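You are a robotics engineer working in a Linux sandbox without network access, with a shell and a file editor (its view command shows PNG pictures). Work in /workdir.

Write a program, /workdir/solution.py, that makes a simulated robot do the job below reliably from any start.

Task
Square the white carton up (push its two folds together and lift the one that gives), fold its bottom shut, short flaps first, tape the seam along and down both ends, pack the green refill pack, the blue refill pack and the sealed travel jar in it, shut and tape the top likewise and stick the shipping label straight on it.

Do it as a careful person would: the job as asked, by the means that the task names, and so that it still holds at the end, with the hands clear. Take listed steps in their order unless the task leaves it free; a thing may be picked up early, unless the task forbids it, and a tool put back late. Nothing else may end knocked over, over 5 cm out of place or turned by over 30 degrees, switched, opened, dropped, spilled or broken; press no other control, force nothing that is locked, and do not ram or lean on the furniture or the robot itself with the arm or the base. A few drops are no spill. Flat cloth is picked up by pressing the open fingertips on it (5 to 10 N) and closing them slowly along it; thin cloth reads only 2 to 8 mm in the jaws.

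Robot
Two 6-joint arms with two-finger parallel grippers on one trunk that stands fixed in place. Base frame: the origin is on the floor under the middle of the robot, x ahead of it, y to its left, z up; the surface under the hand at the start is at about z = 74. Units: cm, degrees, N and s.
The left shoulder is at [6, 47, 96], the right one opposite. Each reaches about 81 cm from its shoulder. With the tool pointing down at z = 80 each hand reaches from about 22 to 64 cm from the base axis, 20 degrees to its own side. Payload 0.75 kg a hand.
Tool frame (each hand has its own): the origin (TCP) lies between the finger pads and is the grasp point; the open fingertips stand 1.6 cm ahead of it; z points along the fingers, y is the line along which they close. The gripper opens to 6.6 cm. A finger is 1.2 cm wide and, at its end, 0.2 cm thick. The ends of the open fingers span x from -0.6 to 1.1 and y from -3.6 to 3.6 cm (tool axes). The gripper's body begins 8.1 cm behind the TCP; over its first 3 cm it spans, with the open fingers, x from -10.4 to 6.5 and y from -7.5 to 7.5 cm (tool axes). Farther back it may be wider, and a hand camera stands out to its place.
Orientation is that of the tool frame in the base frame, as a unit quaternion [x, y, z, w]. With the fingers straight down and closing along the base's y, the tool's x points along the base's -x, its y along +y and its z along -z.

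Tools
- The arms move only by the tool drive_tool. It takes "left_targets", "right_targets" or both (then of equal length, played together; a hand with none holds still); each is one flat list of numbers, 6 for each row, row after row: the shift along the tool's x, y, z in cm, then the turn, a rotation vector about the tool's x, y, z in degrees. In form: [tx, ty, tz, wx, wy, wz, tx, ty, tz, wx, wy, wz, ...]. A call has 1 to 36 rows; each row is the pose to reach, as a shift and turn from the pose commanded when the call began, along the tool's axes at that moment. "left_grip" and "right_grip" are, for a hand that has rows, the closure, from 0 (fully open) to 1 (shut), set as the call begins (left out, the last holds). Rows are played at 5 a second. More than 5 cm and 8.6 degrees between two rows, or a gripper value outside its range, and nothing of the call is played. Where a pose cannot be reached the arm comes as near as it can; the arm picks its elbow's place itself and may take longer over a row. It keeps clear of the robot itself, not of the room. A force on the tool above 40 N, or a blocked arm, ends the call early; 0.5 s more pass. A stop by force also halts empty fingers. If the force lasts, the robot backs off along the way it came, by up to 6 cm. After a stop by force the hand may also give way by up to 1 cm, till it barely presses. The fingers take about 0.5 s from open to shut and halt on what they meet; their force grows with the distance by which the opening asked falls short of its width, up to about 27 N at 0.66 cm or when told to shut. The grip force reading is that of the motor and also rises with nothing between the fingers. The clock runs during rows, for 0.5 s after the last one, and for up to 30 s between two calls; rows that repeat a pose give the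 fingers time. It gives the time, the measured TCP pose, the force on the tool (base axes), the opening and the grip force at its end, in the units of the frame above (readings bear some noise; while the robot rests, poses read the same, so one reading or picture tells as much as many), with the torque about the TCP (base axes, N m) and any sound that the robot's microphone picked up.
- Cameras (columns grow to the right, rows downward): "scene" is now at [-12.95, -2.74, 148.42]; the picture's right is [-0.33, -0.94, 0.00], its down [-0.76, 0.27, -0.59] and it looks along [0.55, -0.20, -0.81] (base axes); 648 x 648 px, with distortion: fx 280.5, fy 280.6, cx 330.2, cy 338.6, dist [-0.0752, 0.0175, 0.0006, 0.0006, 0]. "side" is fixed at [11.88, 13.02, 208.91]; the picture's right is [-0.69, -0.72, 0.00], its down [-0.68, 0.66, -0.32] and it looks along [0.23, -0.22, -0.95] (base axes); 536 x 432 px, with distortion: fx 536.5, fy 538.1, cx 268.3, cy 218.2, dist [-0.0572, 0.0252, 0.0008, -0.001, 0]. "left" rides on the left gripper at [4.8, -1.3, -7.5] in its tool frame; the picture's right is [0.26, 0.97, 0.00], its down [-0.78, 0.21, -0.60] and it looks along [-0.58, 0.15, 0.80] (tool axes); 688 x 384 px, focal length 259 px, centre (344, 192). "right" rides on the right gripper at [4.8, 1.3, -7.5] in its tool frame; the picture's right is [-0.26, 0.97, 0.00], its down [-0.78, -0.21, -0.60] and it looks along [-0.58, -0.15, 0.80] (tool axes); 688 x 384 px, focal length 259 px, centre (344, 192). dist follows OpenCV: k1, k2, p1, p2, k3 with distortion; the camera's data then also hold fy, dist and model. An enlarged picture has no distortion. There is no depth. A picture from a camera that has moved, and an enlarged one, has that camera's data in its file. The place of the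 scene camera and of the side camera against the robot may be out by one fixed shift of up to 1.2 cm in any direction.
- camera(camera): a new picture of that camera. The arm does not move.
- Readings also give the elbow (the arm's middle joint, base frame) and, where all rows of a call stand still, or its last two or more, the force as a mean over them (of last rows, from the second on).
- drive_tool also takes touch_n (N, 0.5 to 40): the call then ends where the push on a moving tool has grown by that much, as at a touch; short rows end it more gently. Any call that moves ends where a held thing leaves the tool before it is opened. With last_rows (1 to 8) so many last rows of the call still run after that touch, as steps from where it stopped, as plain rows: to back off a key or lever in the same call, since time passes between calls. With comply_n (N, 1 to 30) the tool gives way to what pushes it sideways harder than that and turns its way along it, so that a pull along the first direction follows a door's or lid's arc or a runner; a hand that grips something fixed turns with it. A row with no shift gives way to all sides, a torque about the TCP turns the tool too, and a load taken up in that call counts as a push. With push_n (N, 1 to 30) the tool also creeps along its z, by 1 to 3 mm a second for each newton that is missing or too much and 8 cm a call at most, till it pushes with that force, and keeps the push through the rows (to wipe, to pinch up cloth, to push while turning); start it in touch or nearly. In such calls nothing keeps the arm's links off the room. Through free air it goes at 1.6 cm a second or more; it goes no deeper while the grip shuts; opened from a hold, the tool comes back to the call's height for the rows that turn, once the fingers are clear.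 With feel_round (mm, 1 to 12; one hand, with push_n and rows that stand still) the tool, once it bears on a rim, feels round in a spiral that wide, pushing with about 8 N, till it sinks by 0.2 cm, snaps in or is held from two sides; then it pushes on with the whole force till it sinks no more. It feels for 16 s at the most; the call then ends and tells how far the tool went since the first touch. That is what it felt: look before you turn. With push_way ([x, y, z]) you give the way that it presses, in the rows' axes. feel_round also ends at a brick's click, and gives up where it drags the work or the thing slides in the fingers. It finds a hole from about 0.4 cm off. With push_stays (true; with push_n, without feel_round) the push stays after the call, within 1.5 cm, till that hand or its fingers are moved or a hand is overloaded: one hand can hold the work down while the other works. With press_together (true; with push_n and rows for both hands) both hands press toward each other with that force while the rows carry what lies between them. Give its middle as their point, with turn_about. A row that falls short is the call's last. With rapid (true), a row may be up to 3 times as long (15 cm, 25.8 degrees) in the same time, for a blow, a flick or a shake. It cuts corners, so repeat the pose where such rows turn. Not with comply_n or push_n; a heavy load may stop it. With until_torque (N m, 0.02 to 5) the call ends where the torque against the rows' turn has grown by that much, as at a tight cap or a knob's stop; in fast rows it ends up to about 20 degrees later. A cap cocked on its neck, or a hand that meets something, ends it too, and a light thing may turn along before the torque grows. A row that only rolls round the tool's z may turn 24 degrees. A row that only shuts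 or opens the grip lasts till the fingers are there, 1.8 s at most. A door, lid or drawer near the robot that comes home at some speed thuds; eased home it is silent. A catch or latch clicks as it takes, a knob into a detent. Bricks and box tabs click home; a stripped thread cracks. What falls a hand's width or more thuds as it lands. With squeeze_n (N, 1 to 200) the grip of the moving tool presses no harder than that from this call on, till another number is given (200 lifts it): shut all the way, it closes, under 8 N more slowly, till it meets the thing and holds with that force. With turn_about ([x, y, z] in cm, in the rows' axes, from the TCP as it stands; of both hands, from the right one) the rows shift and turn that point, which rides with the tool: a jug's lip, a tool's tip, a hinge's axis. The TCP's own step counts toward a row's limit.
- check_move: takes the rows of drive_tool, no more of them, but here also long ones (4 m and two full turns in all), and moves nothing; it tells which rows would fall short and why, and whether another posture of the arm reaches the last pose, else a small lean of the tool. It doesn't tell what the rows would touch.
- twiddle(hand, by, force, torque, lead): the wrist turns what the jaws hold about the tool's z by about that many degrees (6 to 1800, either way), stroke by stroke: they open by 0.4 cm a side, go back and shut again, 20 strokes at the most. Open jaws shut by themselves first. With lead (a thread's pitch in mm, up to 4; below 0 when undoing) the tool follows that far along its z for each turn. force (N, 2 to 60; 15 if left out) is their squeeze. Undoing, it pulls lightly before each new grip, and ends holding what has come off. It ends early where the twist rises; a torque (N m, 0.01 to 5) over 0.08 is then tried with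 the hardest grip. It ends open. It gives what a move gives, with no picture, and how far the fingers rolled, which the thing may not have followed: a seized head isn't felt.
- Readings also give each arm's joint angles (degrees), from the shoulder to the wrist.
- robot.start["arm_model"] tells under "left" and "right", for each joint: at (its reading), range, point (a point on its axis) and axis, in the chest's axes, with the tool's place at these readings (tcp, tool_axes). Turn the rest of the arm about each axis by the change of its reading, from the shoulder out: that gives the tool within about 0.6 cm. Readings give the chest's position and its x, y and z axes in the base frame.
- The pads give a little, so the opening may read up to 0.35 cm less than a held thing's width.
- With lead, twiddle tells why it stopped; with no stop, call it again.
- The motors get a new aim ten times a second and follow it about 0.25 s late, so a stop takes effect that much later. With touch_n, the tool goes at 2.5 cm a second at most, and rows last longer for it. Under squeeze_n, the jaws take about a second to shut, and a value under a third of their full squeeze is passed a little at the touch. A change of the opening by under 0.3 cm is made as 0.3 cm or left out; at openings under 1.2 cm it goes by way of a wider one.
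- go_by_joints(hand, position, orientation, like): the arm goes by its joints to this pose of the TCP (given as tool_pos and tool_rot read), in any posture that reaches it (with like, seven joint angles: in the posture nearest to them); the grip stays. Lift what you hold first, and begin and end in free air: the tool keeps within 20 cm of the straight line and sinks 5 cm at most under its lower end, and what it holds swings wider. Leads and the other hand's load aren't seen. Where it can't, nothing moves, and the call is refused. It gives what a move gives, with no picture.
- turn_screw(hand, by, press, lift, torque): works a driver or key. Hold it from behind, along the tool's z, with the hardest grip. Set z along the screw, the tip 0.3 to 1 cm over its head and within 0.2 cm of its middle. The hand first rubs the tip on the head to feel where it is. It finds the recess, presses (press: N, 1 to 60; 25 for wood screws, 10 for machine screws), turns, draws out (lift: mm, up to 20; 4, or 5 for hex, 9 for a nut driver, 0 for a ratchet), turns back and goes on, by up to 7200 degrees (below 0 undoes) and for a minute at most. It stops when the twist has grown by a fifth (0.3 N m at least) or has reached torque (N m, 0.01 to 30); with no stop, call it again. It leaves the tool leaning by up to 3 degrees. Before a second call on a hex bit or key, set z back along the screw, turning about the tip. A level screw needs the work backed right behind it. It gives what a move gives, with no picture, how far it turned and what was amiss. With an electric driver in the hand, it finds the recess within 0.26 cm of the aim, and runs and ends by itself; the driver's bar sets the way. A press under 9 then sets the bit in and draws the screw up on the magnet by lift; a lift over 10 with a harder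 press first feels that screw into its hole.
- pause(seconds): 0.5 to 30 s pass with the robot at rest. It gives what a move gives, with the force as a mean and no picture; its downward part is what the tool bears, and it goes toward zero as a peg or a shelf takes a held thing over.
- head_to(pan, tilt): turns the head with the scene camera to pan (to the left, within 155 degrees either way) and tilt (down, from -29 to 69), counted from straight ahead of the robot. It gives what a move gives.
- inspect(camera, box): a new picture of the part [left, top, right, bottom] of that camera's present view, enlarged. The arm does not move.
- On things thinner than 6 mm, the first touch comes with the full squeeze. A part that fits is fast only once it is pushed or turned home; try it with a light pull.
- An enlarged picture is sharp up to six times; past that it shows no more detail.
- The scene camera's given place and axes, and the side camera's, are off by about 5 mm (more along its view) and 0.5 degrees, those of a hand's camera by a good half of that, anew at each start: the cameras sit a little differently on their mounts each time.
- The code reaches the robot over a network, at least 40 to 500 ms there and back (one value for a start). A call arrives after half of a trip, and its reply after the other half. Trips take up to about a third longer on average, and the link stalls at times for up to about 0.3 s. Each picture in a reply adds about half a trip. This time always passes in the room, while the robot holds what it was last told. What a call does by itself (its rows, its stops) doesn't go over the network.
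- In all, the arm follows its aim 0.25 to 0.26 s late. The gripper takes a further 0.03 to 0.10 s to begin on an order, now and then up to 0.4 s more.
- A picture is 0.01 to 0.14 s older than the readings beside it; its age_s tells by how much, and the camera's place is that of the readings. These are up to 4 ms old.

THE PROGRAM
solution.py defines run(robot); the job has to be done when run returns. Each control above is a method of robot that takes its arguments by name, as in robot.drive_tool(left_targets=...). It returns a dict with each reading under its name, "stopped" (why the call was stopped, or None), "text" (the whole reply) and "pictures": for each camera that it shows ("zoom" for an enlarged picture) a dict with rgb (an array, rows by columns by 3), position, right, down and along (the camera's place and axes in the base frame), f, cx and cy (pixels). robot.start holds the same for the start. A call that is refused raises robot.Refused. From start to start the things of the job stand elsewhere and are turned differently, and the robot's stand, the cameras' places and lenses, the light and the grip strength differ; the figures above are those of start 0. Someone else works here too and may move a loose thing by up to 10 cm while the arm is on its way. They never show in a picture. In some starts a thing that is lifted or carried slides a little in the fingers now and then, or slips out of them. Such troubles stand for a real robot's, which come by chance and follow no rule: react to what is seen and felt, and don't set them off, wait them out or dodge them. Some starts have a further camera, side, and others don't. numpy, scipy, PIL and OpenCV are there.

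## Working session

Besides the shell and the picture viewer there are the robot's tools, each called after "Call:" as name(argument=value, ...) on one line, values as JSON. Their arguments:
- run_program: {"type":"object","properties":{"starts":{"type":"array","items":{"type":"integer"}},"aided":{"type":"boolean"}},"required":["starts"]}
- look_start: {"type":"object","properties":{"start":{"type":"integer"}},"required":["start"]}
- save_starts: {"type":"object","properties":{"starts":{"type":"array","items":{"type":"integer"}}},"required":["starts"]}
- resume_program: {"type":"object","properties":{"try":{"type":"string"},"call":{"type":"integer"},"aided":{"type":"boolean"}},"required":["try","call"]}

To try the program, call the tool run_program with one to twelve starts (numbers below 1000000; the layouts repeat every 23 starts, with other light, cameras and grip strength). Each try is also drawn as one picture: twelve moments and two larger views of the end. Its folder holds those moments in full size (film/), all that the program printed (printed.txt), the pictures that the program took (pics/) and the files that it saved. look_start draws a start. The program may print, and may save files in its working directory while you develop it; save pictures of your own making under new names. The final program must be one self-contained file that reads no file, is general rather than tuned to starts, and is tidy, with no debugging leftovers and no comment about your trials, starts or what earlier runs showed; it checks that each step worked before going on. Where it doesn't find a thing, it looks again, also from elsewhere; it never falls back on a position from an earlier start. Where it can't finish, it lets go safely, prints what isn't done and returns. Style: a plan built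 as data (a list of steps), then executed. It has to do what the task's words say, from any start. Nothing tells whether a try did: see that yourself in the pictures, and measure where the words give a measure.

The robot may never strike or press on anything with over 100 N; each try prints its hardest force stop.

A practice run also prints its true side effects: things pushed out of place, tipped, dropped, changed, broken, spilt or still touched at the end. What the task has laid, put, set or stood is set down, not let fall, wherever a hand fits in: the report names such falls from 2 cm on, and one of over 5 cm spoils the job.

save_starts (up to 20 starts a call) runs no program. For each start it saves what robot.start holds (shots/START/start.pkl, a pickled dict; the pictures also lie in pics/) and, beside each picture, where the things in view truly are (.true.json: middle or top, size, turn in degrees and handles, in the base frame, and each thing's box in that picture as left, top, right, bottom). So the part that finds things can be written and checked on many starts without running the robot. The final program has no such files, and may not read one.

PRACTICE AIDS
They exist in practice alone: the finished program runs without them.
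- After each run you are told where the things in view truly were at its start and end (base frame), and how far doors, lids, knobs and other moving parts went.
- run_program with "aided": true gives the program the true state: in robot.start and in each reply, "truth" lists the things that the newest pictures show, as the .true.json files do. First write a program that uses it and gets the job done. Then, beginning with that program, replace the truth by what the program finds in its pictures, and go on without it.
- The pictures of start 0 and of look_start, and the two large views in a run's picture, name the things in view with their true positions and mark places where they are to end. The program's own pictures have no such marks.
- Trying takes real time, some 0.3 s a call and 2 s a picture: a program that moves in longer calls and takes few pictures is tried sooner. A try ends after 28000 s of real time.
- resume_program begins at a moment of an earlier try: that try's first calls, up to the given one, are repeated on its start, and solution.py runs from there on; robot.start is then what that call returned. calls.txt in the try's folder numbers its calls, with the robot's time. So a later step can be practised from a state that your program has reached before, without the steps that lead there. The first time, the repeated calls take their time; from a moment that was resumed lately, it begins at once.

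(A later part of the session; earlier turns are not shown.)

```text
start 1039: the program did not end by itself; ended at 112 s after 45 calls; force stops 0; side effects: none; picture: runs/131_start1039/film.png
truly, at the start (base frame, cm): white carton middle [41.8, -15.2, 74.2], turned -83.0 degrees; refill pack middle [27.1, 10.4, 76.0], turned -79.0 degrees; white carton inside top [36.3, -15.9, 81.8], turned -83.0 degrees; refill pack middle [36.3, 15.5, 76.0], turned 77.0 degrees; sealed travel jar middle [42.0, 28.5, 79.1], turned 160.0 degrees; shipping label middle [46.7, 13.5, 81.5], turned -83.0 degrees; label feeder middle [49.3, 13.8, 77.7], turned -83.0 degrees; white carton left bottom flap middle [31.9, -12.9, 74.8], turned to 0.0 degrees (shut 90.0, open 0.0); white carton front bottom flap middle [32.0, -16.4, 74.2], turned to 0.0 degrees (shut 90.0, open 0.0); white carton left wall middle [41.3, -11.7, 74.8], turned to 2.0 degrees (shut 90.0, open 0.0); white carton back bottom flap middle [33.9, -31.3, 75.1], turned to 0.0 degrees (shut 90.0, open 0.0); white carton back wall middle [43.7, -30.0, 75.1], turned to 178.0 degrees (shut 90.0, open 0.0); white carton left top flap middle [50.7, -10.4, 74.8], turned to 0.0 degrees (shut 90.0, open 0.0); white carton front top flap middle [51.6, -13.9, 74.2], turned to 0.0 degrees (shut 90.0, open 0.0); white carton back top flap middle [53.5, -28.7, 75.1], turned to 0.0 degrees (shut 90.0, open 0.0); leaflet middle [69.8, -19.6, 87.3], turned -87.0 degrees
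truly, at the end (base frame, cm): white carton middle [41.8, -15.2, 74.2], turned -83.0 degrees; refill pack middle [27.1, 10.4, 76.0], turned -79.0 degrees; white carton inside top [36.3, -15.9, 81.8], turned -83.0 degrees; refill pack middle [36.3, 15.5, 76.0], turned 77.0 degrees; sealed travel jar middle [42.0, 28.5, 79.1], turned 160.0 degrees; shipping label middle [46.7, 13.5, 81.5], turned -83.0 degrees
truly, parts that move: white carton left bottom flap turns from 90 (shut) to 0 (open) degrees: 0 at the start, 0 to 0 on the way, 0 at the end; white carton front bottom flap turns from 90 (shut) to 0 (open) degrees: 0 at the start, 0 to 0 on the way, 0 at the end; white carton left wall turns from 90 (shut) to 0 (open) degrees: 2 at the start, 2 to 2 on the way, 2 at the end; white carton back bottom flap turns from 90 (shut) to 0 (open) degrees: 0 at the start, 0 to 0 on the way, 0 at the end; white carton back wall turns from 90 (shut) to 0 (open) degrees: 178 at the start, 178 to 178 on the way, 178 at the end; white carton left top flap turns from 90 (shut) to 0 (open) degrees: 0 at the start, 0 to 0 on the way, 0 at the end; white carton front top flap turns from 90 (shut) to 0 (open) degrees: 0 at the start, 0 to 0 on the way, 0 at the end; white carton back top flap turns from 90 (shut) to 0 (open) degrees: 0 at the start, 0 to 0 on the way, 0 at the end

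start 1040: the program ran to its end; ended at 443 s after 191 calls; force stops 0; side effects: order box back bottom is still touched; order box front bottom is still touched; picture: runs/131_start1040/film.png
truly, at the start (base frame, cm): white carton middle [34.3, -11.2, 74.2], turned -75.0 degrees; refill pack middle [30.2, 9.3, 76.0], turned 61.0 degrees; white carton inside top [29.0, -12.6, 81.8], turned -75.0 degrees; refill pack middle [44.9, 11.0, 76.0], turned 69.0 degrees; sealed travel jar middle [34.4, 22.8, 79.1], turned 20.0 degrees; shipping label middle [58.3, 9.5, 81.5], turned -66.0 degrees; white carton left bottom flap middle [24.3, -10.2, 74.8], turned to 0.0 degrees (shut 90.0, open 0.0); white carton front bottom flap middle [24.8, -13.7, 74.2], turned to 0.0 degrees (shut 90.0, open 0.0); white carton left wall middle [33.5, -7.8, 74.8], turned to 2.0 degrees (shut 90.0, open 0.0); white carton left top flap middle [42.6, -5.5, 74.8], turned to 0.0 degrees (shut 90.0, open 0.0); white carton back bottom flap middle [28.5, -28.2, 75.1], turned to 0.0 degrees (shut 90.0, open 0.0); white carton front top flap middle [43.9, -8.8, 74.2], turned to 0.0 degrees (shut 90.0, open 0.0); label feeder middle [60.6, 10.5, 77.7], turned -66.0 degrees; white carton back wall middle [38.1, -25.7, 75.1], turned to 178.0 degrees (shut 90.0, open 0.0); white carton back top flap middle [47.7, -23.3, 75.1], turned to 0.0 degrees (shut 90.0, open 0.0)
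truly, at the end (base frame, cm): white carton middle [22.0, -12.5, 87.6], turned -93.0 degrees; refill pack middle [34.8, 37.4, 76.0], turned 0.0 degrees; white carton inside top [29.6, -12.9, 93.1], turned -93.0 degrees; refill pack middle [48.5, 37.5, 76.0], turned 0.0 degrees; sealed travel jar middle [60.2, 37.7, 79.1], turned 20.0 degrees; shipping label middle [58.3, 9.5, 81.5], turned -66.0 degrees; white carton back bottom flap middle [33.5, -13.5, 93.6], turned to 90.9 degrees (shut 90.0, open 0.0); white carton right bottom flap middle [29.4, -20.6, 92.2], turned to 107.0 degrees (shut 90.0, open 0.0); white carton front bottom flap middle [25.8, -12.7, 93.8], turned to 87.9 degrees (shut 90.0, open 0.0); white carton back wall middle [37.3, -13.6, 87.6], turned to 91.8 degrees (shut 90.0, open 0.0); white carton right wall middle [29.1, -24.2, 87.6], turned to 88.2 degrees (shut 90.0, open 0.0); white carton left bottom flap middle [29.9, -5.6, 92.6], turned to 100.7 degrees (shut 90.0, open 0.0); white carton left wall middle [30.1, -1.9, 87.6], turned to 88.2 degrees (shut 90.0, open 0.0); white carton back top flap middle [37.4, -13.6, 77.8], turned to -2.1 degrees (shut 90.0, open 0.0); white carton right top flap middle [29.1, -24.2, 78.1], turned to -0.0 degrees (shut 90.0, open 0.0); white carton front top flap middle [22.2, -12.5, 77.8], turned to 3.8 degrees (shut 90.0, open 0.0)
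truly, parts that move: white carton left bottom flap turns from 90 (shut) to 0 (open) degrees: 0 at the start, 0 to 172 on the way, 100.7 at the end; white carton front bottom flap turns from 90 (shut) to 0 (open) degrees: 0 at the start, 0 to 90.6 on the way, 87.9 at the end; white carton left wall turns from 90 (shut) to 0 (open) degrees: 2 at the start, 2 to 135 on the way, 88.2 at the end; white carton left top flap turns from 90 (shut) to 0 (open) degrees: 0 at the start, 0 to 0 on the way, 0 at the end; white carton back bottom flap turns from 90 (shut) to 0 (open) degrees: 0 at the start, -3.5 to 90.9 on the way, 90.9 at the end; white carton front top flap turns from 90 (shut) to 0 (open) degrees: 0 at the start, 0 to 5.1 on the way, 3.8 at the end; white carton back wall turns from 90 (shut) to 0 (open) degrees: 178 at the start, 45 to 178 on the way, 91.8 at the end; white carton back top flap turns from 90 (shut) to 0 (open) degrees: 0 at the start, -3.3 to 0.2 on the way, -2.1 at the end

start 1041: the program ran to its end; ended at 509 s after 212 calls; force stops 2, the hardest at 46 N; side effects: order box back bottom is still touched; order box front bottom is still touched; picture: runs/131_start1041/film.png
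truly, at the start (base frame, cm): refill pack middle [32.7, -15.0, 76.0], turned -104.0 degrees; white carton inside top [48.2, -18.2, 81.8], turned -92.0 degrees; refill pack middle [31.2, -0.3, 76.0], turned -91.0 degrees; sealed travel jar middle [32.5, 17.5, 79.1], turned 90.0 degrees; shipping label middle [52.8, 2.6, 81.5], turned -59.0 degrees; label feeder middle [55.0, 3.9, 77.7], turned -59.0 degrees; white carton left bottom flap middle [44.3, -14.5, 74.8], turned to 0.0 degrees (shut 90.0, open 0.0); white carton back bottom flap middle [43.1, -33.0, 75.1], turned to 0.0 degrees (shut 90.0, open 0.0); white carton front bottom flap middle [43.7, -18.0, 74.2], turned to 0.0 degrees (shut 90.0, open 0.0); white carton left wall middle [53.8, -14.9, 74.8], turned to 2.0 degrees (shut 90.0, open 0.0); white carton back wall middle [53.0, -33.4, 75.1], turned to 178.0 degrees (shut 90.0, open 0.0); white carton left top flap middle [63.3, -15.3, 74.8], turned to 0.0 degrees (shut 90.0, open 0.0)
truly, at the end (base frame, cm): white carton middle [24.7, -12.7, 87.6], turned -90.0 degrees; refill pack middle [35.0, 25.5, 76.0], turned 180.0 degrees; white carton inside top [32.3, -12.7, 93.1], turned -90.0 degrees; refill pack middle [48.2, 33.6, 76.0], turned 0.0 degrees; sealed travel jar middle [60.5, 34.0, 79.1], turned 92.0 degrees; shipping label middle [52.8, 2.6, 81.5], turned -59.0 degrees; white carton back bottom flap middle [36.2, -13.3, 93.6], turned to 90.8 degrees (shut 90.0, open 0.0); white carton right bottom flap middle [32.6, -20.6, 92.1], turned to 108.7 degrees (shut 90.0, open 0.0); white carton front bottom flap middle [28.5, -12.7, 93.8], turned to 88.5 degrees (shut 90.0, open 0.0); white carton back wall middle [40.0, -13.3, 87.6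], turned to 92.6 degrees (shut 90.0, open 0.0); white carton right wall middle [32.4, -24.2, 87.6], turned to 87.4 degrees (shut 90.0, open 0.0); white carton left bottom flap middle [32.2, -5.6, 92.5], turned to 102.1 degrees (shut 90.0, open 0.0); white carton left wall middle [32.3, -1.8, 87.6], turned to 87.4 degrees (shut 90.0, open 0.0); white carton right top flap middle [32.4, -24.2, 78.1], turned to -0.0 degrees (shut 90.0, open 0.0); white carton back top flap middle [40.2, -13.3, 77.8], turned to -2.2 degrees (shut 90.0, open 0.0); white carton front top flap middle [25.0, -12.7, 77.8], turned to 4.2 degrees (shut 90.0, open 0.0)
truly, parts that move: white carton left bottom flap turns from 90 (shut) to 0 (open) degrees: 0 at the start, 0 to 172 on the way, 102.1 at the end; white carton back bottom flap turns from 90 (shut) to 0 (open) degrees: 0 at the start, -7.6 to 90.8 on the way, 90.8 at the end; white carton front bottom flap turns from 90 (shut) to 0 (open) degrees: 0 at the start, -0.4 to 88.9 on the way, 88.5 at the end; white carton left wall turns from 90 (shut) to 0 (open) degrees: 2 at the start, 2 to 135 on the way, 87.4 at the end; white carton back wall turns from 90 (shut) to 0 (open) degrees: 178 at the start, 45 to 178 on the way, 92.6 at the end; white carton left top flap turns from 90 (shut) to 0 (open) degrees: 0 at the start, 0 to 3.9 on the way, 1.2 at the end; white carton front top flap turns from 90 (shut) to 0 (open) degrees: 0 at the start, -0.2 to 6.2 on the way, 4.2 at the end; white carton back top flap turns from 90 (shut) to 0 (open) degrees: 0 at the start, -4.2 to 0.5 on the way, -2.2 at the end

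start 1042: the program did not end by itself; ended at 151 s after 72 calls; force stops 0; side effects: none; picture: runs/131_start1042/film.png
truly, at the start (base frame, cm): white carton middle [42.5, -16.9, 74.2], turned -96.0 degrees; refill pack middle [26.9, 6.0, 76.0], turned -102.0 degrees; white carton inside top [37.1, -16.4, 81.8], turned -96.0 degrees; refill pack middle [37.2, 5.2, 76.0], turned -70.0 degrees; sealed travel jar middle [33.4, 33.1, 79.1], turned -39.0 degrees; shipping label middle [47.2, 9.1, 81.5], turned -84.0 degrees; label feeder middle [49.8, 9.4, 77.7], turned -84.0 degrees; white carton left bottom flap middle [33.4, -12.5, 74.8], turned to 0.0 degrees (shut 90.0, open 0.0); white carton left wall middle [42.8, -13.4, 74.8], turned to 2.0 degrees (shut 90.0, open 0.0); white carton front bottom flap middle [32.7, -16.0, 74.2], turned to 0.0 degrees (shut 90.0, open 0.0); white carton back bottom flap middle [31.2, -30.9, 75.1], turned to 0.0 degrees (shut 90.0, open 0.0); white carton back wall middle [41.0, -31.8, 75.1], turned to 178.0 degrees (shut 90.0, open 0.0); white carton left top flap middle [52.3, -14.3, 74.8], turned to 0.0 degrees (shut 90.0, open 0.0); white carton front top flap middle [52.3, -17.9, 74.2], turned to 0.0 degrees (shut 90.0, open 0.0); white carton back top flap middle [50.9, -32.8, 75.1], turned to 0.0 degrees (shut 90.0, open 0.0)
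truly, at the end (base frame, cm): white carton middle [42.5, -16.9, 74.2], turned -96.0 degrees; refill pack middle [26.9, 6.0, 76.0], turned -102.0 degrees; white carton inside top [37.1, -16.4, 81.8], turned -96.0 degrees; refill pack middle [37.2, 5.2, 76.0], turned -70.0 degrees; sealed travel jar middle [33.4, 33.1, 79.1], turned -39.0 degrees; shipping label middle [47.2, 9.1, 81.5], turned -84.0 degrees; blue tape gun middle [43.3, -55.5, 76.9], turned 6.0 degrees
truly, parts that move: white carton left bottom flap turns from 90 (shut) to 0 (open) degrees: 0 at the start, 0 to 0 on the way, 0 at the end; white carton left wall turns from 90 (shut) to 0 (open) degrees: 2 at the start, 2 to 2 on the way, 2 at the end; white carton front bottom flap turns from 90 (shut) to 0 (open) degrees: 0 at the start, 0 to 0 on the way, 0 at the end; white carton back bottom flap turns from 90 (shut) to 0 (open) degrees: 0 at the start, 0 to 0 on the way, 0 at the end; white carton back wall turns from 90 (shut) to 0 (open) degrees: 178 at the start, 178 to 178 on the way, 178 at the end; white carton left top flap turns from 90 (shut) to 0 (open) degrees: 0 at the start, 0 to 0 on the way, 0 at the end; white carton front top flap turns from 90 (shut) to 0 (open) degrees: 0 at the start, 0 to 0 on the way, 0 at the end; white carton back top flap turns from 90 (shut) to 0 (open) degrees: 0 at the start, 0 to 0 on the way, 0 at the end

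start 1044: the program ran to its end; ended at 548 s after 227 calls; force stops 0; side effects: order box back bottom is still touched; order box front bottom is still touched; picture: runs/131_start1044/film.png
truly, at the start (base frame, cm): white carton middle [38.2, -26.2, 74.2], turned -88.0 degrees; refill pack middle [28.3, 16.8, 76.0], turned 0.0 degrees; white carton inside top [32.8, -26.4, 81.8], turned -88.0 degrees; refill pack middle [27.9, -0.2, 76.0], turned -112.0 degrees; sealed travel jar middle [54.3, -9.1, 79.1], turned -112.0 degrees; shipping label middle [53.4, 5.5, 81.5], turned -98.0 degrees; label feeder middle [55.9, 5.2, 77.7], turned -98.0 degrees; white carton left bottom flap middle [28.6, -23.0, 74.8], turned to 0.0 degrees (shut 90.0, open 0.0); white carton front bottom flap middle [28.3, -26.5, 74.2], turned to 0.0 degrees (shut 90.0, open 0.0); white carton left wall middle [38.1, -22.7, 74.8], turned to 2.0 degrees (shut 90.0, open 0.0); white carton back bottom flap middle [28.8, -41.5, 75.1], turned to 0.0 degrees (shut 90.0, open 0.0); white carton back wall middle [38.7, -41.2, 75.1], turned to 178.0 degrees (shut 90.0, open 0.0); white carton left top flap middle [47.6, -22.4, 74.8], turned to 0.0 degrees (shut 90.0, open 0.0); white carton front top flap middle [48.1, -25.9, 74.2], turned to 0.0 degrees (shut 90.0, open 0.0); white carton back top flap middle [48.6, -40.9, 75.1], turned to 0.0 degrees (shut 90.0, open 0.0)
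truly, at the end (base frame, cm): white carton middle [21.5, -12.9, 87.6], turned -91.0 degrees; refill pack middle [59.8, 33.3, 76.0], turned 0.0 degrees; white carton inside top [29.2, -13.0, 93.1], turned -91.0 degrees; refill pack middle [44.8, 33.1, 76.0], turned 0.0 degrees; sealed travel jar middle [60.1, 25.2, 79.1], turned -112.0 degrees; shipping label middle [53.4, 5.5, 81.5], turned -98.0 degrees; white carton back bottom flap middle [33.1, -13.5, 93.6], turned to 91.2 degrees (shut 90.0, open 0.0); white carton right bottom flap middle [29.1, -20.9, 91.8], turned to 113.2 degrees (shut 90.0, open 0.0); white carton front bottom flap middle [25.4, -12.9, 93.8], turned to 88.8 degrees (shut 90.0, open 0.0); white carton back wall middle [36.9, -13.5, 87.6], turned to 91.5 degrees (shut 90.0, open 0.0); white carton left bottom flap middle [29.3, -5.8, 92.6], turned to 100.1 degrees (shut 90.0, open 0.0); white carton right wall middle [29.0, -24.4, 87.6], turned to 88.5 degrees (shut 90.0, open 0.0); white carton left wall middle [29.5, -2.0, 87.6], turned to 88.5 degrees (shut 90.0, open 0.0); white carton right top flap middle [29.0, -24.4, 78.1], turned to -0.0 degrees (shut 90.0, open 0.0); white carton back top flap middle [37.0, -13.5, 77.8], turned to -1.2 degrees (shut 90.0, open 0.0); white carton front top flap middle [21.8, -12.9, 77.8], turned to 3.6 degrees (shut 90.0, open 0.0)
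truly, parts that move: white carton left bottom flap turns from 90 (shut) to 0 (open) degrees: 0 at the start, 0 to 169.4 on the way, 100.1 at the end; white carton front bottom flap turns from 90 (shut) to 0 (open) degrees: 0 at the start, -1.5 to 88.8 on the way, 88.8 at the end; white carton left wall turns from 90 (shut) to 0 (open) degrees: 2 at the start, 2 to 135 on the way, 88.5 at the end; white carton back bottom flap turns from 90 (shut) to 0 (open) degrees: 0 at the start, -7.5 to 91.2 on the way, 91.2 at the end; white carton back wall turns from 90 (shut) to 0 (open) degrees: 178 at the start, 45 to 178 on the way, 91.5 at the end; white carton left top flap turns from 90 (shut) to 0 (open) degrees: 0 at the start, 0 to 0 on the way, 0 at the end; white carton front top flap turns from 90 (shut) to 0 (open) degrees: 0 at the start, -1.3 to 4.1 on the way, 3.6 at the end; white carton back top flap turns from 90 (shut) to 0 (open) degrees: 0 at the start, -1.9 to 1.3 on the way, -1.2 at the end

start 1046: the program ran to its end; ended at 508 s after 192 calls; force stops 0; side effects: order box back bottom is still touched; order box front bottom is still touched; picture: runs/131_start1046/film.png
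truly, at the start (base frame, cm): white carton middle [43.4, -14.4, 74.2], turned -58.0 degrees; refill pack middle [31.0, 13.0, 76.0], turned -87.0 degrees; white carton inside top [38.8, -17.3, 81.8], turned -58.0 degrees; refill pack middle [41.4, 11.3, 76.0], turned -112.0 degrees; sealed travel jar middle [37.3, 26.9, 79.1], turned 25.0 degrees; shipping label middle [54.6, 11.3, 81.5], turned -80.0 degrees; white carton left bottom flap middle [33.5, -16.4, 74.8], turned to 0.0 degrees (shut 90.0, open 0.0); white carton left wall middle [41.5, -11.4, 74.8], turned to 2.0 degrees (shut 90.0, open 0.0); white carton front bottom flap middle [35.0, -19.6, 74.2], turned to 0.0 degrees (shut 90.0, open 0.0); white carton left top flap middle [49.6, -6.4, 74.8], turned to 0.0 degrees (shut 90.0, open 0.0); white carton front top flap middle [51.8, -9.2, 74.2], turned to 0.0 degrees (shut 90.0, open 0.0); white carton back bottom flap middle [43.0, -32.3, 75.1], turned to 0.0 degrees (shut 90.0, open 0.0); white carton back wall middle [51.3, -27.1, 75.1], turned to 178.0 degrees (shut 90.0, open 0.0); white carton back top flap middle [59.7, -21.9, 75.1], turned to 0.0 degrees (shut 90.0, open 0.0); label feeder middle [57.1, 11.8, 77.7], turned -80.0 degrees
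truly, at the end (base frame, cm): white carton middle [25.5, -12.3, 87.6], turned -94.0 degrees; refill pack middle [47.4, 38.0, 76.0], turned 0.0 degrees; refill pack middle [32.6, 38.0, 76.0], turned 0.0 degrees; sealed travel jar middle [59.8, 38.0, 79.1], turned 25.0 degrees; shipping label middle [54.6, 11.3, 81.5], turned -80.0 degrees; white carton back bottom flap middle [37.0, -13.3, 93.6], turned to 91.5 degrees (shut 90.0, open 0.0); white carton right bottom flap middle [32.6, -20.5, 92.1], turned to 109.0 degrees (shut 90.0, open 0.0); white carton front bottom flap middle [29.3, -12.6, 93.7], turned to 89.2 degrees (shut 90.0, open 0.0); white carton right wall middle [32.3, -24.1, 87.6], turned to 89.7 degrees (shut 90.0, open 0.0); white carton back wall middle [40.8, -13.5, 87.6], turned to 90.3 degrees (shut 90.0, open 0.0); white carton left bottom flap middle [33.7, -5.4, 92.2], turned to 107.3 degrees (shut 90.0, open 0.0); white carton left wall middle [34.0, -1.8, 87.6], turned to 89.7 degrees (shut 90.0, open 0.0); white carton right top flap middle [32.3, -24.1, 78.1], turned to -0.0 degrees (shut 90.0, open 0.0); white carton back top flap middle [41.0, -13.6, 77.8], turned to -2.5 degrees (shut 90.0, open 0.0); white carton front top flap middle [25.9, -12.3, 77.8], turned to 5.5 degrees (shut 90.0, open 0.0); white carton left top flap middle [34.0, -1.8, 78.1], turned to 0.0 degrees (shut 90.0, open 0.0)
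truly, parts that move: white carton left bottom flap turns from 90 (shut) to 0 (open) degrees: 0 at the start, 0 to 172 on the way, 107.3 at the end; white carton left wall turns from 90 (shut) to 0 (open) degrees: 2 at the start, 2 to 135 on the way, 89.7 at the end; white carton front bottom flap turns from 90 (shut) to 0 (open) degrees: 0 at the start, 0 to 91.1 on the way, 89.2 at the end; white carton left top flap turns from 90 (shut) to 0 (open) degrees: 0 at the start, 0 to 0 on the way, 0 at the end; white carton front top flap turns from 90 (shut) to 0 (open) degrees: 0 at the start, 0 to 7.3 on the way, 5.5 at the end; white carton back bottom flap turns from 90 (shut) to 0 (open) degrees: 0 at the start, -9 to 91.5 on the way, 91.5 at the end; white carton back wall turns from 90 (shut) to 0 (open) degrees: 178 at the start, 45 to 178 on the way, 90.3 at the end; white carton back top flap turns from 90 (shut) to 0 (open) degrees: 0 at the start, -4.3 to 0.2 on the way, -2.5 at the end

start 1048: the program ran to its end; ended at 481 s after 202 calls; force stops 0; side effects: none; picture: runs/131_start1048/film.png
truly, at the start (base frame, cm): white carton middle [46.9, -30.2, 74.2], turned -77.0 degrees; refill pack middle [35.0, -9.2, 76.0], turned -98.0 degrees; white carton inside top [41.5, -31.4, 81.8], turned -77.0 degrees; refill pack middle [47.3, -4.1, 76.0], turned 80.0 degrees; sealed travel jar middle [50.5, 15.8, 79.1], turned -137.0 degrees; shipping label middle [63.4, -5.2, 81.5], turned -91.0 degrees; white carton left bottom flap middle [36.8, -28.9, 74.8], turned to 0.0 degrees (shut 90.0, open 0.0); white carton front bottom flap middle [37.2, -32.4, 74.2], turned to 0.0 degrees (shut 90.0, open 0.0); white carton left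 wall middle [46.1, -26.8, 74.8], turned to 2.0 degrees (shut 90.0, open 0.0); label feeder middle [66.0, -5.3, 77.7], turned -91.0 degrees; white carton left top flap middle [55.3, -24.6, 74.8], turned to 0.0 degrees (shut 90.0, open 0.0)
truly, at the end (base frame, cm): white carton middle [46.9, -30.2, 74.2], turned -77.0 degrees; refill pack middle [45.0, 7.2, 76.0], turned 43.0 degrees; white carton inside top [41.5, -31.4, 81.8], turned -77.0 degrees; refill pack middle [42.1, 28.4, 76.0], turned 1.0 degrees; sealed travel jar middle [60.4, 28.8, 79.1], turned -135.0 degrees; shipping label middle [63.4, -5.2, 81.5], turned -91.0 degrees; white carton back bottom flap middle [40.6, -47.0, 75.1], turned to 0.0 degrees (shut 90.0, open 0.0)
truly, parts that move: white carton left bottom flap turns from 90 (shut) to 0 (open) degrees: 0 at the start, 0 to 0 on the way, 0 at the end; white carton front bottom flap turns from 90 (shut) to 0 (open) degrees: 0 at the start, 0 to 0 on the way, 0 at the end; white carton left wall turns from 90 (shut) to 0 (open) degrees: 2 at the start, 2 to 2 on the way, 2 at the end; white carton left top flap turns from 90 (shut) to 0 (open) degrees: 0 at the start, 0 to 0 on the way, 0 at the end; white carton back bottom flap turns from 90 (shut) to 0 (open) degrees: 0 at the start, 0 to 0 on the way, 0 at the end; white carton front top flap turns from 90 (shut) to 0 (open) degrees: 0 at the start, 0 to 0 on the way, 0 at the end; white carton back wall turns from 90 (shut) to 0 (open) degrees: 178 at the start, 178 to 178 on the way, 178 at the end; white carton back top flap turns from 90 (shut) to 0 (open) degrees: 0 at the start, 0 to 0 on the way, 0 at the end
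TROUBLE 1 clear_goods [] Trouble('the goods could not be moved out of the way') [('clear_goods', 1410)] call 201

start 1055: the program ran to its end; ended at 599 s after 268 calls; force stops 2, the hardest at 41 N; side effects: none; picture: runs/131_start1055/film.png
truly, at the start (base frame, cm): white carton middle [34.3, -27.7, 74.2], turned -76.0 degrees; refill pack middle [25.2, 10.7, 76.0], turned -135.0 degrees; white carton inside top [29.0, -29.0, 81.8], turned -76.0 degrees; refill pack middle [27.7, -3.8, 76.0], turned -168.0 degrees; sealed travel jar middle [37.9, 23.2, 79.1], turned -118.0 degrees; shipping label middle [42.4, -0.1, 81.5], turned -73.0 degrees; label feeder middle [44.9, 0.6, 77.7], turned -73.0 degrees; white carton left wall middle [33.5, -24.3, 74.8], turned to 2.0 degrees (shut 90.0, open 0.0); white carton left bottom flap middle [24.3, -26.6, 74.8], turned to 0.0 degrees (shut 90.0, open 0.0); white carton front bottom flap middle [24.7, -30.1, 74.2], turned to 0.0 degrees (shut 90.0, open 0.0); white carton left top flap middle [42.7, -22.0, 74.8], turned to 0.0 degrees (shut 90.0, open 0.0); white carton front top flap middle [43.9, -25.3, 74.2], turned to 0.0 degrees (shut 90.0, open 0.0); white carton back wall middle [37.9, -42.3, 75.1], turned to 178.0 degrees (shut 90.0, open 0.0); white carton back bottom flap middle [28.3, -44.6, 75.1], turned to 0.0 degrees (shut 90.0, open 0.0); white carton back top flap middle [47.5, -39.9, 75.1], turned to 0.0 degrees (shut 90.0, open 0.0)
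truly, at the end (base frame, cm): white carton middle [31.8, -18.1, 87.6], turned -127.0 degrees; refill pack middle [47.6, 33.5, 76.0], turned 0.0 degrees; white carton inside top [38.0, -22.7, 93.1], turned -127.0 degrees; refill pack middle [32.8, 33.7, 76.0], turned 1.0 degrees; sealed travel jar middle [59.8, 33.6, 79.1], turned -118.0 degrees; shipping label middle [42.7, -2.8, 81.5], turned -62.0 degrees; white carton front bottom flap middle [32.1, -18.3, 97.5], turned to 4.8 degrees (shut 90.0, open 0.0); white carton right bottom flap middle [31.3, -31.8, 97.1], turned to 1.3 degrees (shut 90.0, open 0.0); white carton right wall middle [31.2, -31.9, 87.6], turned to 88.5 degrees (shut 90.0, open 0.0); white carton front top flap middle [31.9, -18.2, 77.8], turned to 1.2 degrees (shut 90.0, open 0.0); white carton left bottom flap middle [42.3, -16.8, 94.4], turned to 74.4 degrees (shut 90.0, open 0.0); white carton right top flap middle [31.2, -31.8, 78.2], turned to -0.0 degrees (shut 90.0, open 0.0); white carton back bottom flap middle [43.7, -27.4, 97.5], turned to 4.4 degrees (shut 90.0, open 0.0); white carton back wall middle [44.0, -27.6, 87.6], turned to 91.5 degrees (shut 90.0, open 0.0); white carton left wall middle [44.6, -13.9, 87.6], turned to 88.5 degrees (shut 90.0, open 0.0); white carton left top flap middle [44.2, -14.3, 78.2], turned to 7.7 degrees (shut 90.0, open 0.0)
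truly, parts that move: white carton left wall turns from 90 (shut) to 0 (open) degrees: 2 at the start, 2 to 135 on the way, 88.5 at the end; white carton left bottom flap turns from 90 (shut) to 0 (open) degrees: 0 at the start, 0 to 142.6 on the way, 74.4 at the end; white carton front bottom flap turns from 90 (shut) to 0 (open) degrees: 0 at the start, -10.7 to 13.9 on the way, 4.8 at the end; white carton left top flap turns from 90 (shut) to 0 (open) degrees: 0 at the start, 0 to 21.1 on the way, 7.7 at the end; white carton front top flap turns from 90 (shut) to 0 (open) degrees: 0 at the start, -2.6 to 2.5 on the way, 1.2 at the end; white carton back wall turns from 90 (shut) to 0 (open) degrees: 178 at the start, 45 to 178 on the way, 91.5 at the end; white carton back bottom flap turns from 90 (shut) to 0 (open) degrees: 0 at the start, -7 to 13.5 on the way, 4.4 at the end; white carton back top flap turns from 90 (shut) to 0 (open) degrees: 0 at the start, -14.4 to 2.6 on the way, 1.4 at the end
TROUBLE 6 fold_long_flaps [] Trouble('the long flaps are not shut') [('fold_long_flaps', 1611)] call 267

start 1056: the program ran to its end; ended at 491 s after 207 calls; force stops 1, the hardest at 48 N; side effects: order box back bottom is still touched; order box front bottom is still touched; picture: runs/131_start1056/film.png
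truly, at the start (base frame, cm): white carton middle [44.1, -21.1, 74.2], turned -76.0 degrees; refill pack middle [41.7, -1.8, 76.0], turned -27.0 degrees; white carton inside top [38.8, -22.5, 81.8], turned -76.0 degrees; refill pack middle [39.7, 24.7, 76.0], turned -168.0 degrees; sealed travel jar middle [44.0, 9.8, 79.1], turned -98.0 degrees; shipping label middle [56.5, 0.2, 81.5], turned -78.0 degrees; white carton left bottom flap middle [34.0, -20.1, 74.8], turned to 0.0 degrees (shut 90.0, open 0.0); white carton front bottom flap middle [34.5, -23.6, 74.2], turned to 0.0 degrees (shut 90.0, open 0.0); label feeder middle [59.1, 0.7, 77.7], turned -78.0 degrees; white carton left wall middle [43.2, -17.7, 74.8], turned to 2.0 degrees (shut 90.0, open 0.0); white carton left top flap middle [52.4, -15.3, 74.8], turned to 0.0 degrees (shut 90.0, open 0.0); white carton back bottom flap middle [38.3, -38.1, 75.1], turned to 0.0 degrees (shut 90.0, open 0.0); white carton front top flap middle [53.7, -18.6, 74.2], turned to 0.0 degrees (shut 90.0, open 0.0); white carton back wall middle [47.8, -35.6, 75.1], turned to 178.0 degrees (shut 90.0, open 0.0); white carton back top flap middle [57.4, -33.1, 75.1], turned to 0.0 degrees (shut 90.0, open 0.0)
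truly, at the end (base frame, cm): white carton middle [26.9, -12.3, 87.2], turned -93.0 degrees; refill pack middle [45.5, 33.0, 76.0], turned 0.0 degrees; refill pack middle [60.5, 33.2, 76.0], turned -1.0 degrees; sealed travel jar middle [60.5, 23.2, 79.1], turned -98.0 degrees; shipping label middle [56.5, 0.2, 81.5], turned -78.0 degrees; white carton back bottom flap middle [38.2, -12.9, 93.5], turned to 91.5 degrees (shut 90.0, open 0.0); white carton right bottom flap middle [34.0, -20.3, 91.8], turned to 108.6 degrees (shut 90.0, open 0.0); white carton front bottom flap middle [30.5, -12.5, 93.5], turned to 88.4 degrees (shut 90.0, open 0.0); white carton back wall middle [42.2, -13.1, 87.7], turned to 90.1 degrees (shut 90.0, open 0.0); white carton right wall middle [34.0, -23.9, 87.4], turned to 89.9 degrees (shut 90.0, open 0.0); white carton left bottom flap middle [34.8, -5.2, 91.9], turned to 108.0 degrees (shut 90.0, open 0.0); white carton left wall middle [35.2, -1.6, 87.4], turned to 89.9 degrees (shut 90.0, open 0.0); white carton right top flap middle [34.3, -24.0, 77.9], turned to -1.5 degrees (shut 90.0, open 0.0); white carton back top flap middle [42.6, -13.1, 77.8], turned to -0.7 degrees (shut 90.0, open 0.0); white carton front top flap middle [27.2, -12.3, 77.3], turned to -0.3 degrees (shut 90.0, open 0.0); white carton left top flap middle [35.5, -1.6, 77.9], turned to 0.4 degrees (shut 90.0, open 0.0)
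truly, parts that move: white carton left bottom flap turns from 90 (shut) to 0 (open) degrees: 0 at the start, 0 to 172 on the way, 108 at the end; white carton front bottom flap turns from 90 (shut) to 0 (open) degrees: 0 at the start, -14.3 to 88.4 on the way, 88.4 at the end; white carton left wall turns from 90 (shut) to 0 (open) degrees: 2 at the start, 2 to 135 on the way, 89.9 at the end; white carton left top flap turns from 90 (shut) to 0 (open) degrees: 0 at the start, -1.2 to 2.3 on the way, 0.4 at the end; white carton back bottom flap turns from 90 (shut) to 0 (open) degrees: 0 at the start, -4.1 to 91.5 on the way, 91.5 at the end; white carton front top flap turns from 90 (shut) to 0 (open) degrees: 0 at the start, -9.6 to 1.3 on the way, -0.3 at the end; white carton back wall turns from 90 (shut) to 0 (open) degrees: 178 at the start, 45 to 178 on the way, 90.1 at the end; white carton back top flap turns from 90 (shut) to 0 (open) degrees: 0 at the start, -0.8 to 3.6 on the way, -0.7 at the end
```

```bash
cd /workdir; ls; wc -l src/*.py dev/*.py; ls runs/131_start1039 runs/131_start1042; tail -20 runs/131_start1039/printed.txt; tail -20 runs/131_start1039/log.txt; tail -5 runs/131_start1039/calls.txt
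```

```text
__pycache__
dev
dry.sh
dv.sh
last.sh
mk.sh
mont.py
pics
res.sh
runs
shots
solution.py
src
start0
tmp
   126 src/a_geo.py
   307 src/b_arm.py
   174 src/c_eye.py
   154 src/d_fit.py
   117 src/d_model.py
   241 src/e_sight.py
   129 src/e_ways.py
   700 src/f_job.py
   181 dev/aid.py
    17 dev/c1.py
     9 dev/draw.py
    97 dev/dry.py
    14 dev/e1.py
    28 dev/e10.py
    22 dev/e11.py
    24 dev/e12.py
    30 dev/e13.py
    19 dev/e14.py
    21 dev/e15.py
    24 dev/e16.py
    16 dev/e17.py
    15 dev/e18.py
    25 dev/e19.py
    27 dev/e2.py
    17 dev/e20.py
    17 dev/e21.py
    22 dev/e22.py
     8 dev/e23.py
    18 dev/e24.py
    19 dev/e25.py
    36 dev/e26.py
    37 dev/e27.py
    10 dev/e28.py
    33 dev/e29.py
    19 dev/e3.py
    39 dev/e30.py
    39 dev/e31.py
    25 dev/e32.py
    27 dev/e33.py
    21 dev/e34.py
    12 dev/e35.py
    10 dev/e36.py
    16 dev/e37.py
    10 dev/e38.py
    15 dev/e39.py
    33 dev/e4.py
    12 dev/e40.py
    10 dev/e41.py
    16 dev/e42.py
    11 dev/e43.py
    12 dev/e44.py
    13 dev/e45.py
    10 dev/e46.py
    11 dev/e47.py
     9 dev/e48.py
    19 dev/e49.py
    12 dev/e5.py
    15 dev/e50.py
    28 dev/e51.py
    12 dev/e52.py
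    11 dev/e53.py
    10 dev/e54.py
     8 dev/e55.py
     6 dev/e56.py
    19 dev/e57.py
    28 dev/e58.py
    30 dev/e6.py
    29 dev/e7.py
    18 dev/e8.py
    18 dev/e9.py
    37 dev/gun0.py
    48 dev/kin.py
    36 dev/lay.py
    72 dev/lib0.py
   161 dev/lib1.py
     4 dev/s1.py
    19 dev/s2.py
     5 dev/s3.py
     7 dev/see.py
    38 dev/viz.py
   115 dev/x0.py
    44 dev/x1.py
    17 dev/x2.py
     6 dev/x3.py
  3976 total
runs/131_start1039:
calls.txt
film
film.png
pics
printed.txt
solution.py

runs/131_start1042:
calls.txt
film
film.png
log.txt
pics
printed.txt
solution.py
v001_lying.pkl
v001_lying.png
41 105.2 s drive_tool
42 108.7 s inspect
43 109.0 s inspect
44 110.9 s inspect
45 111.8 s inspecttail: cannot open 'runs/131_start1039/log.txt' for reading: No such file or directory
```

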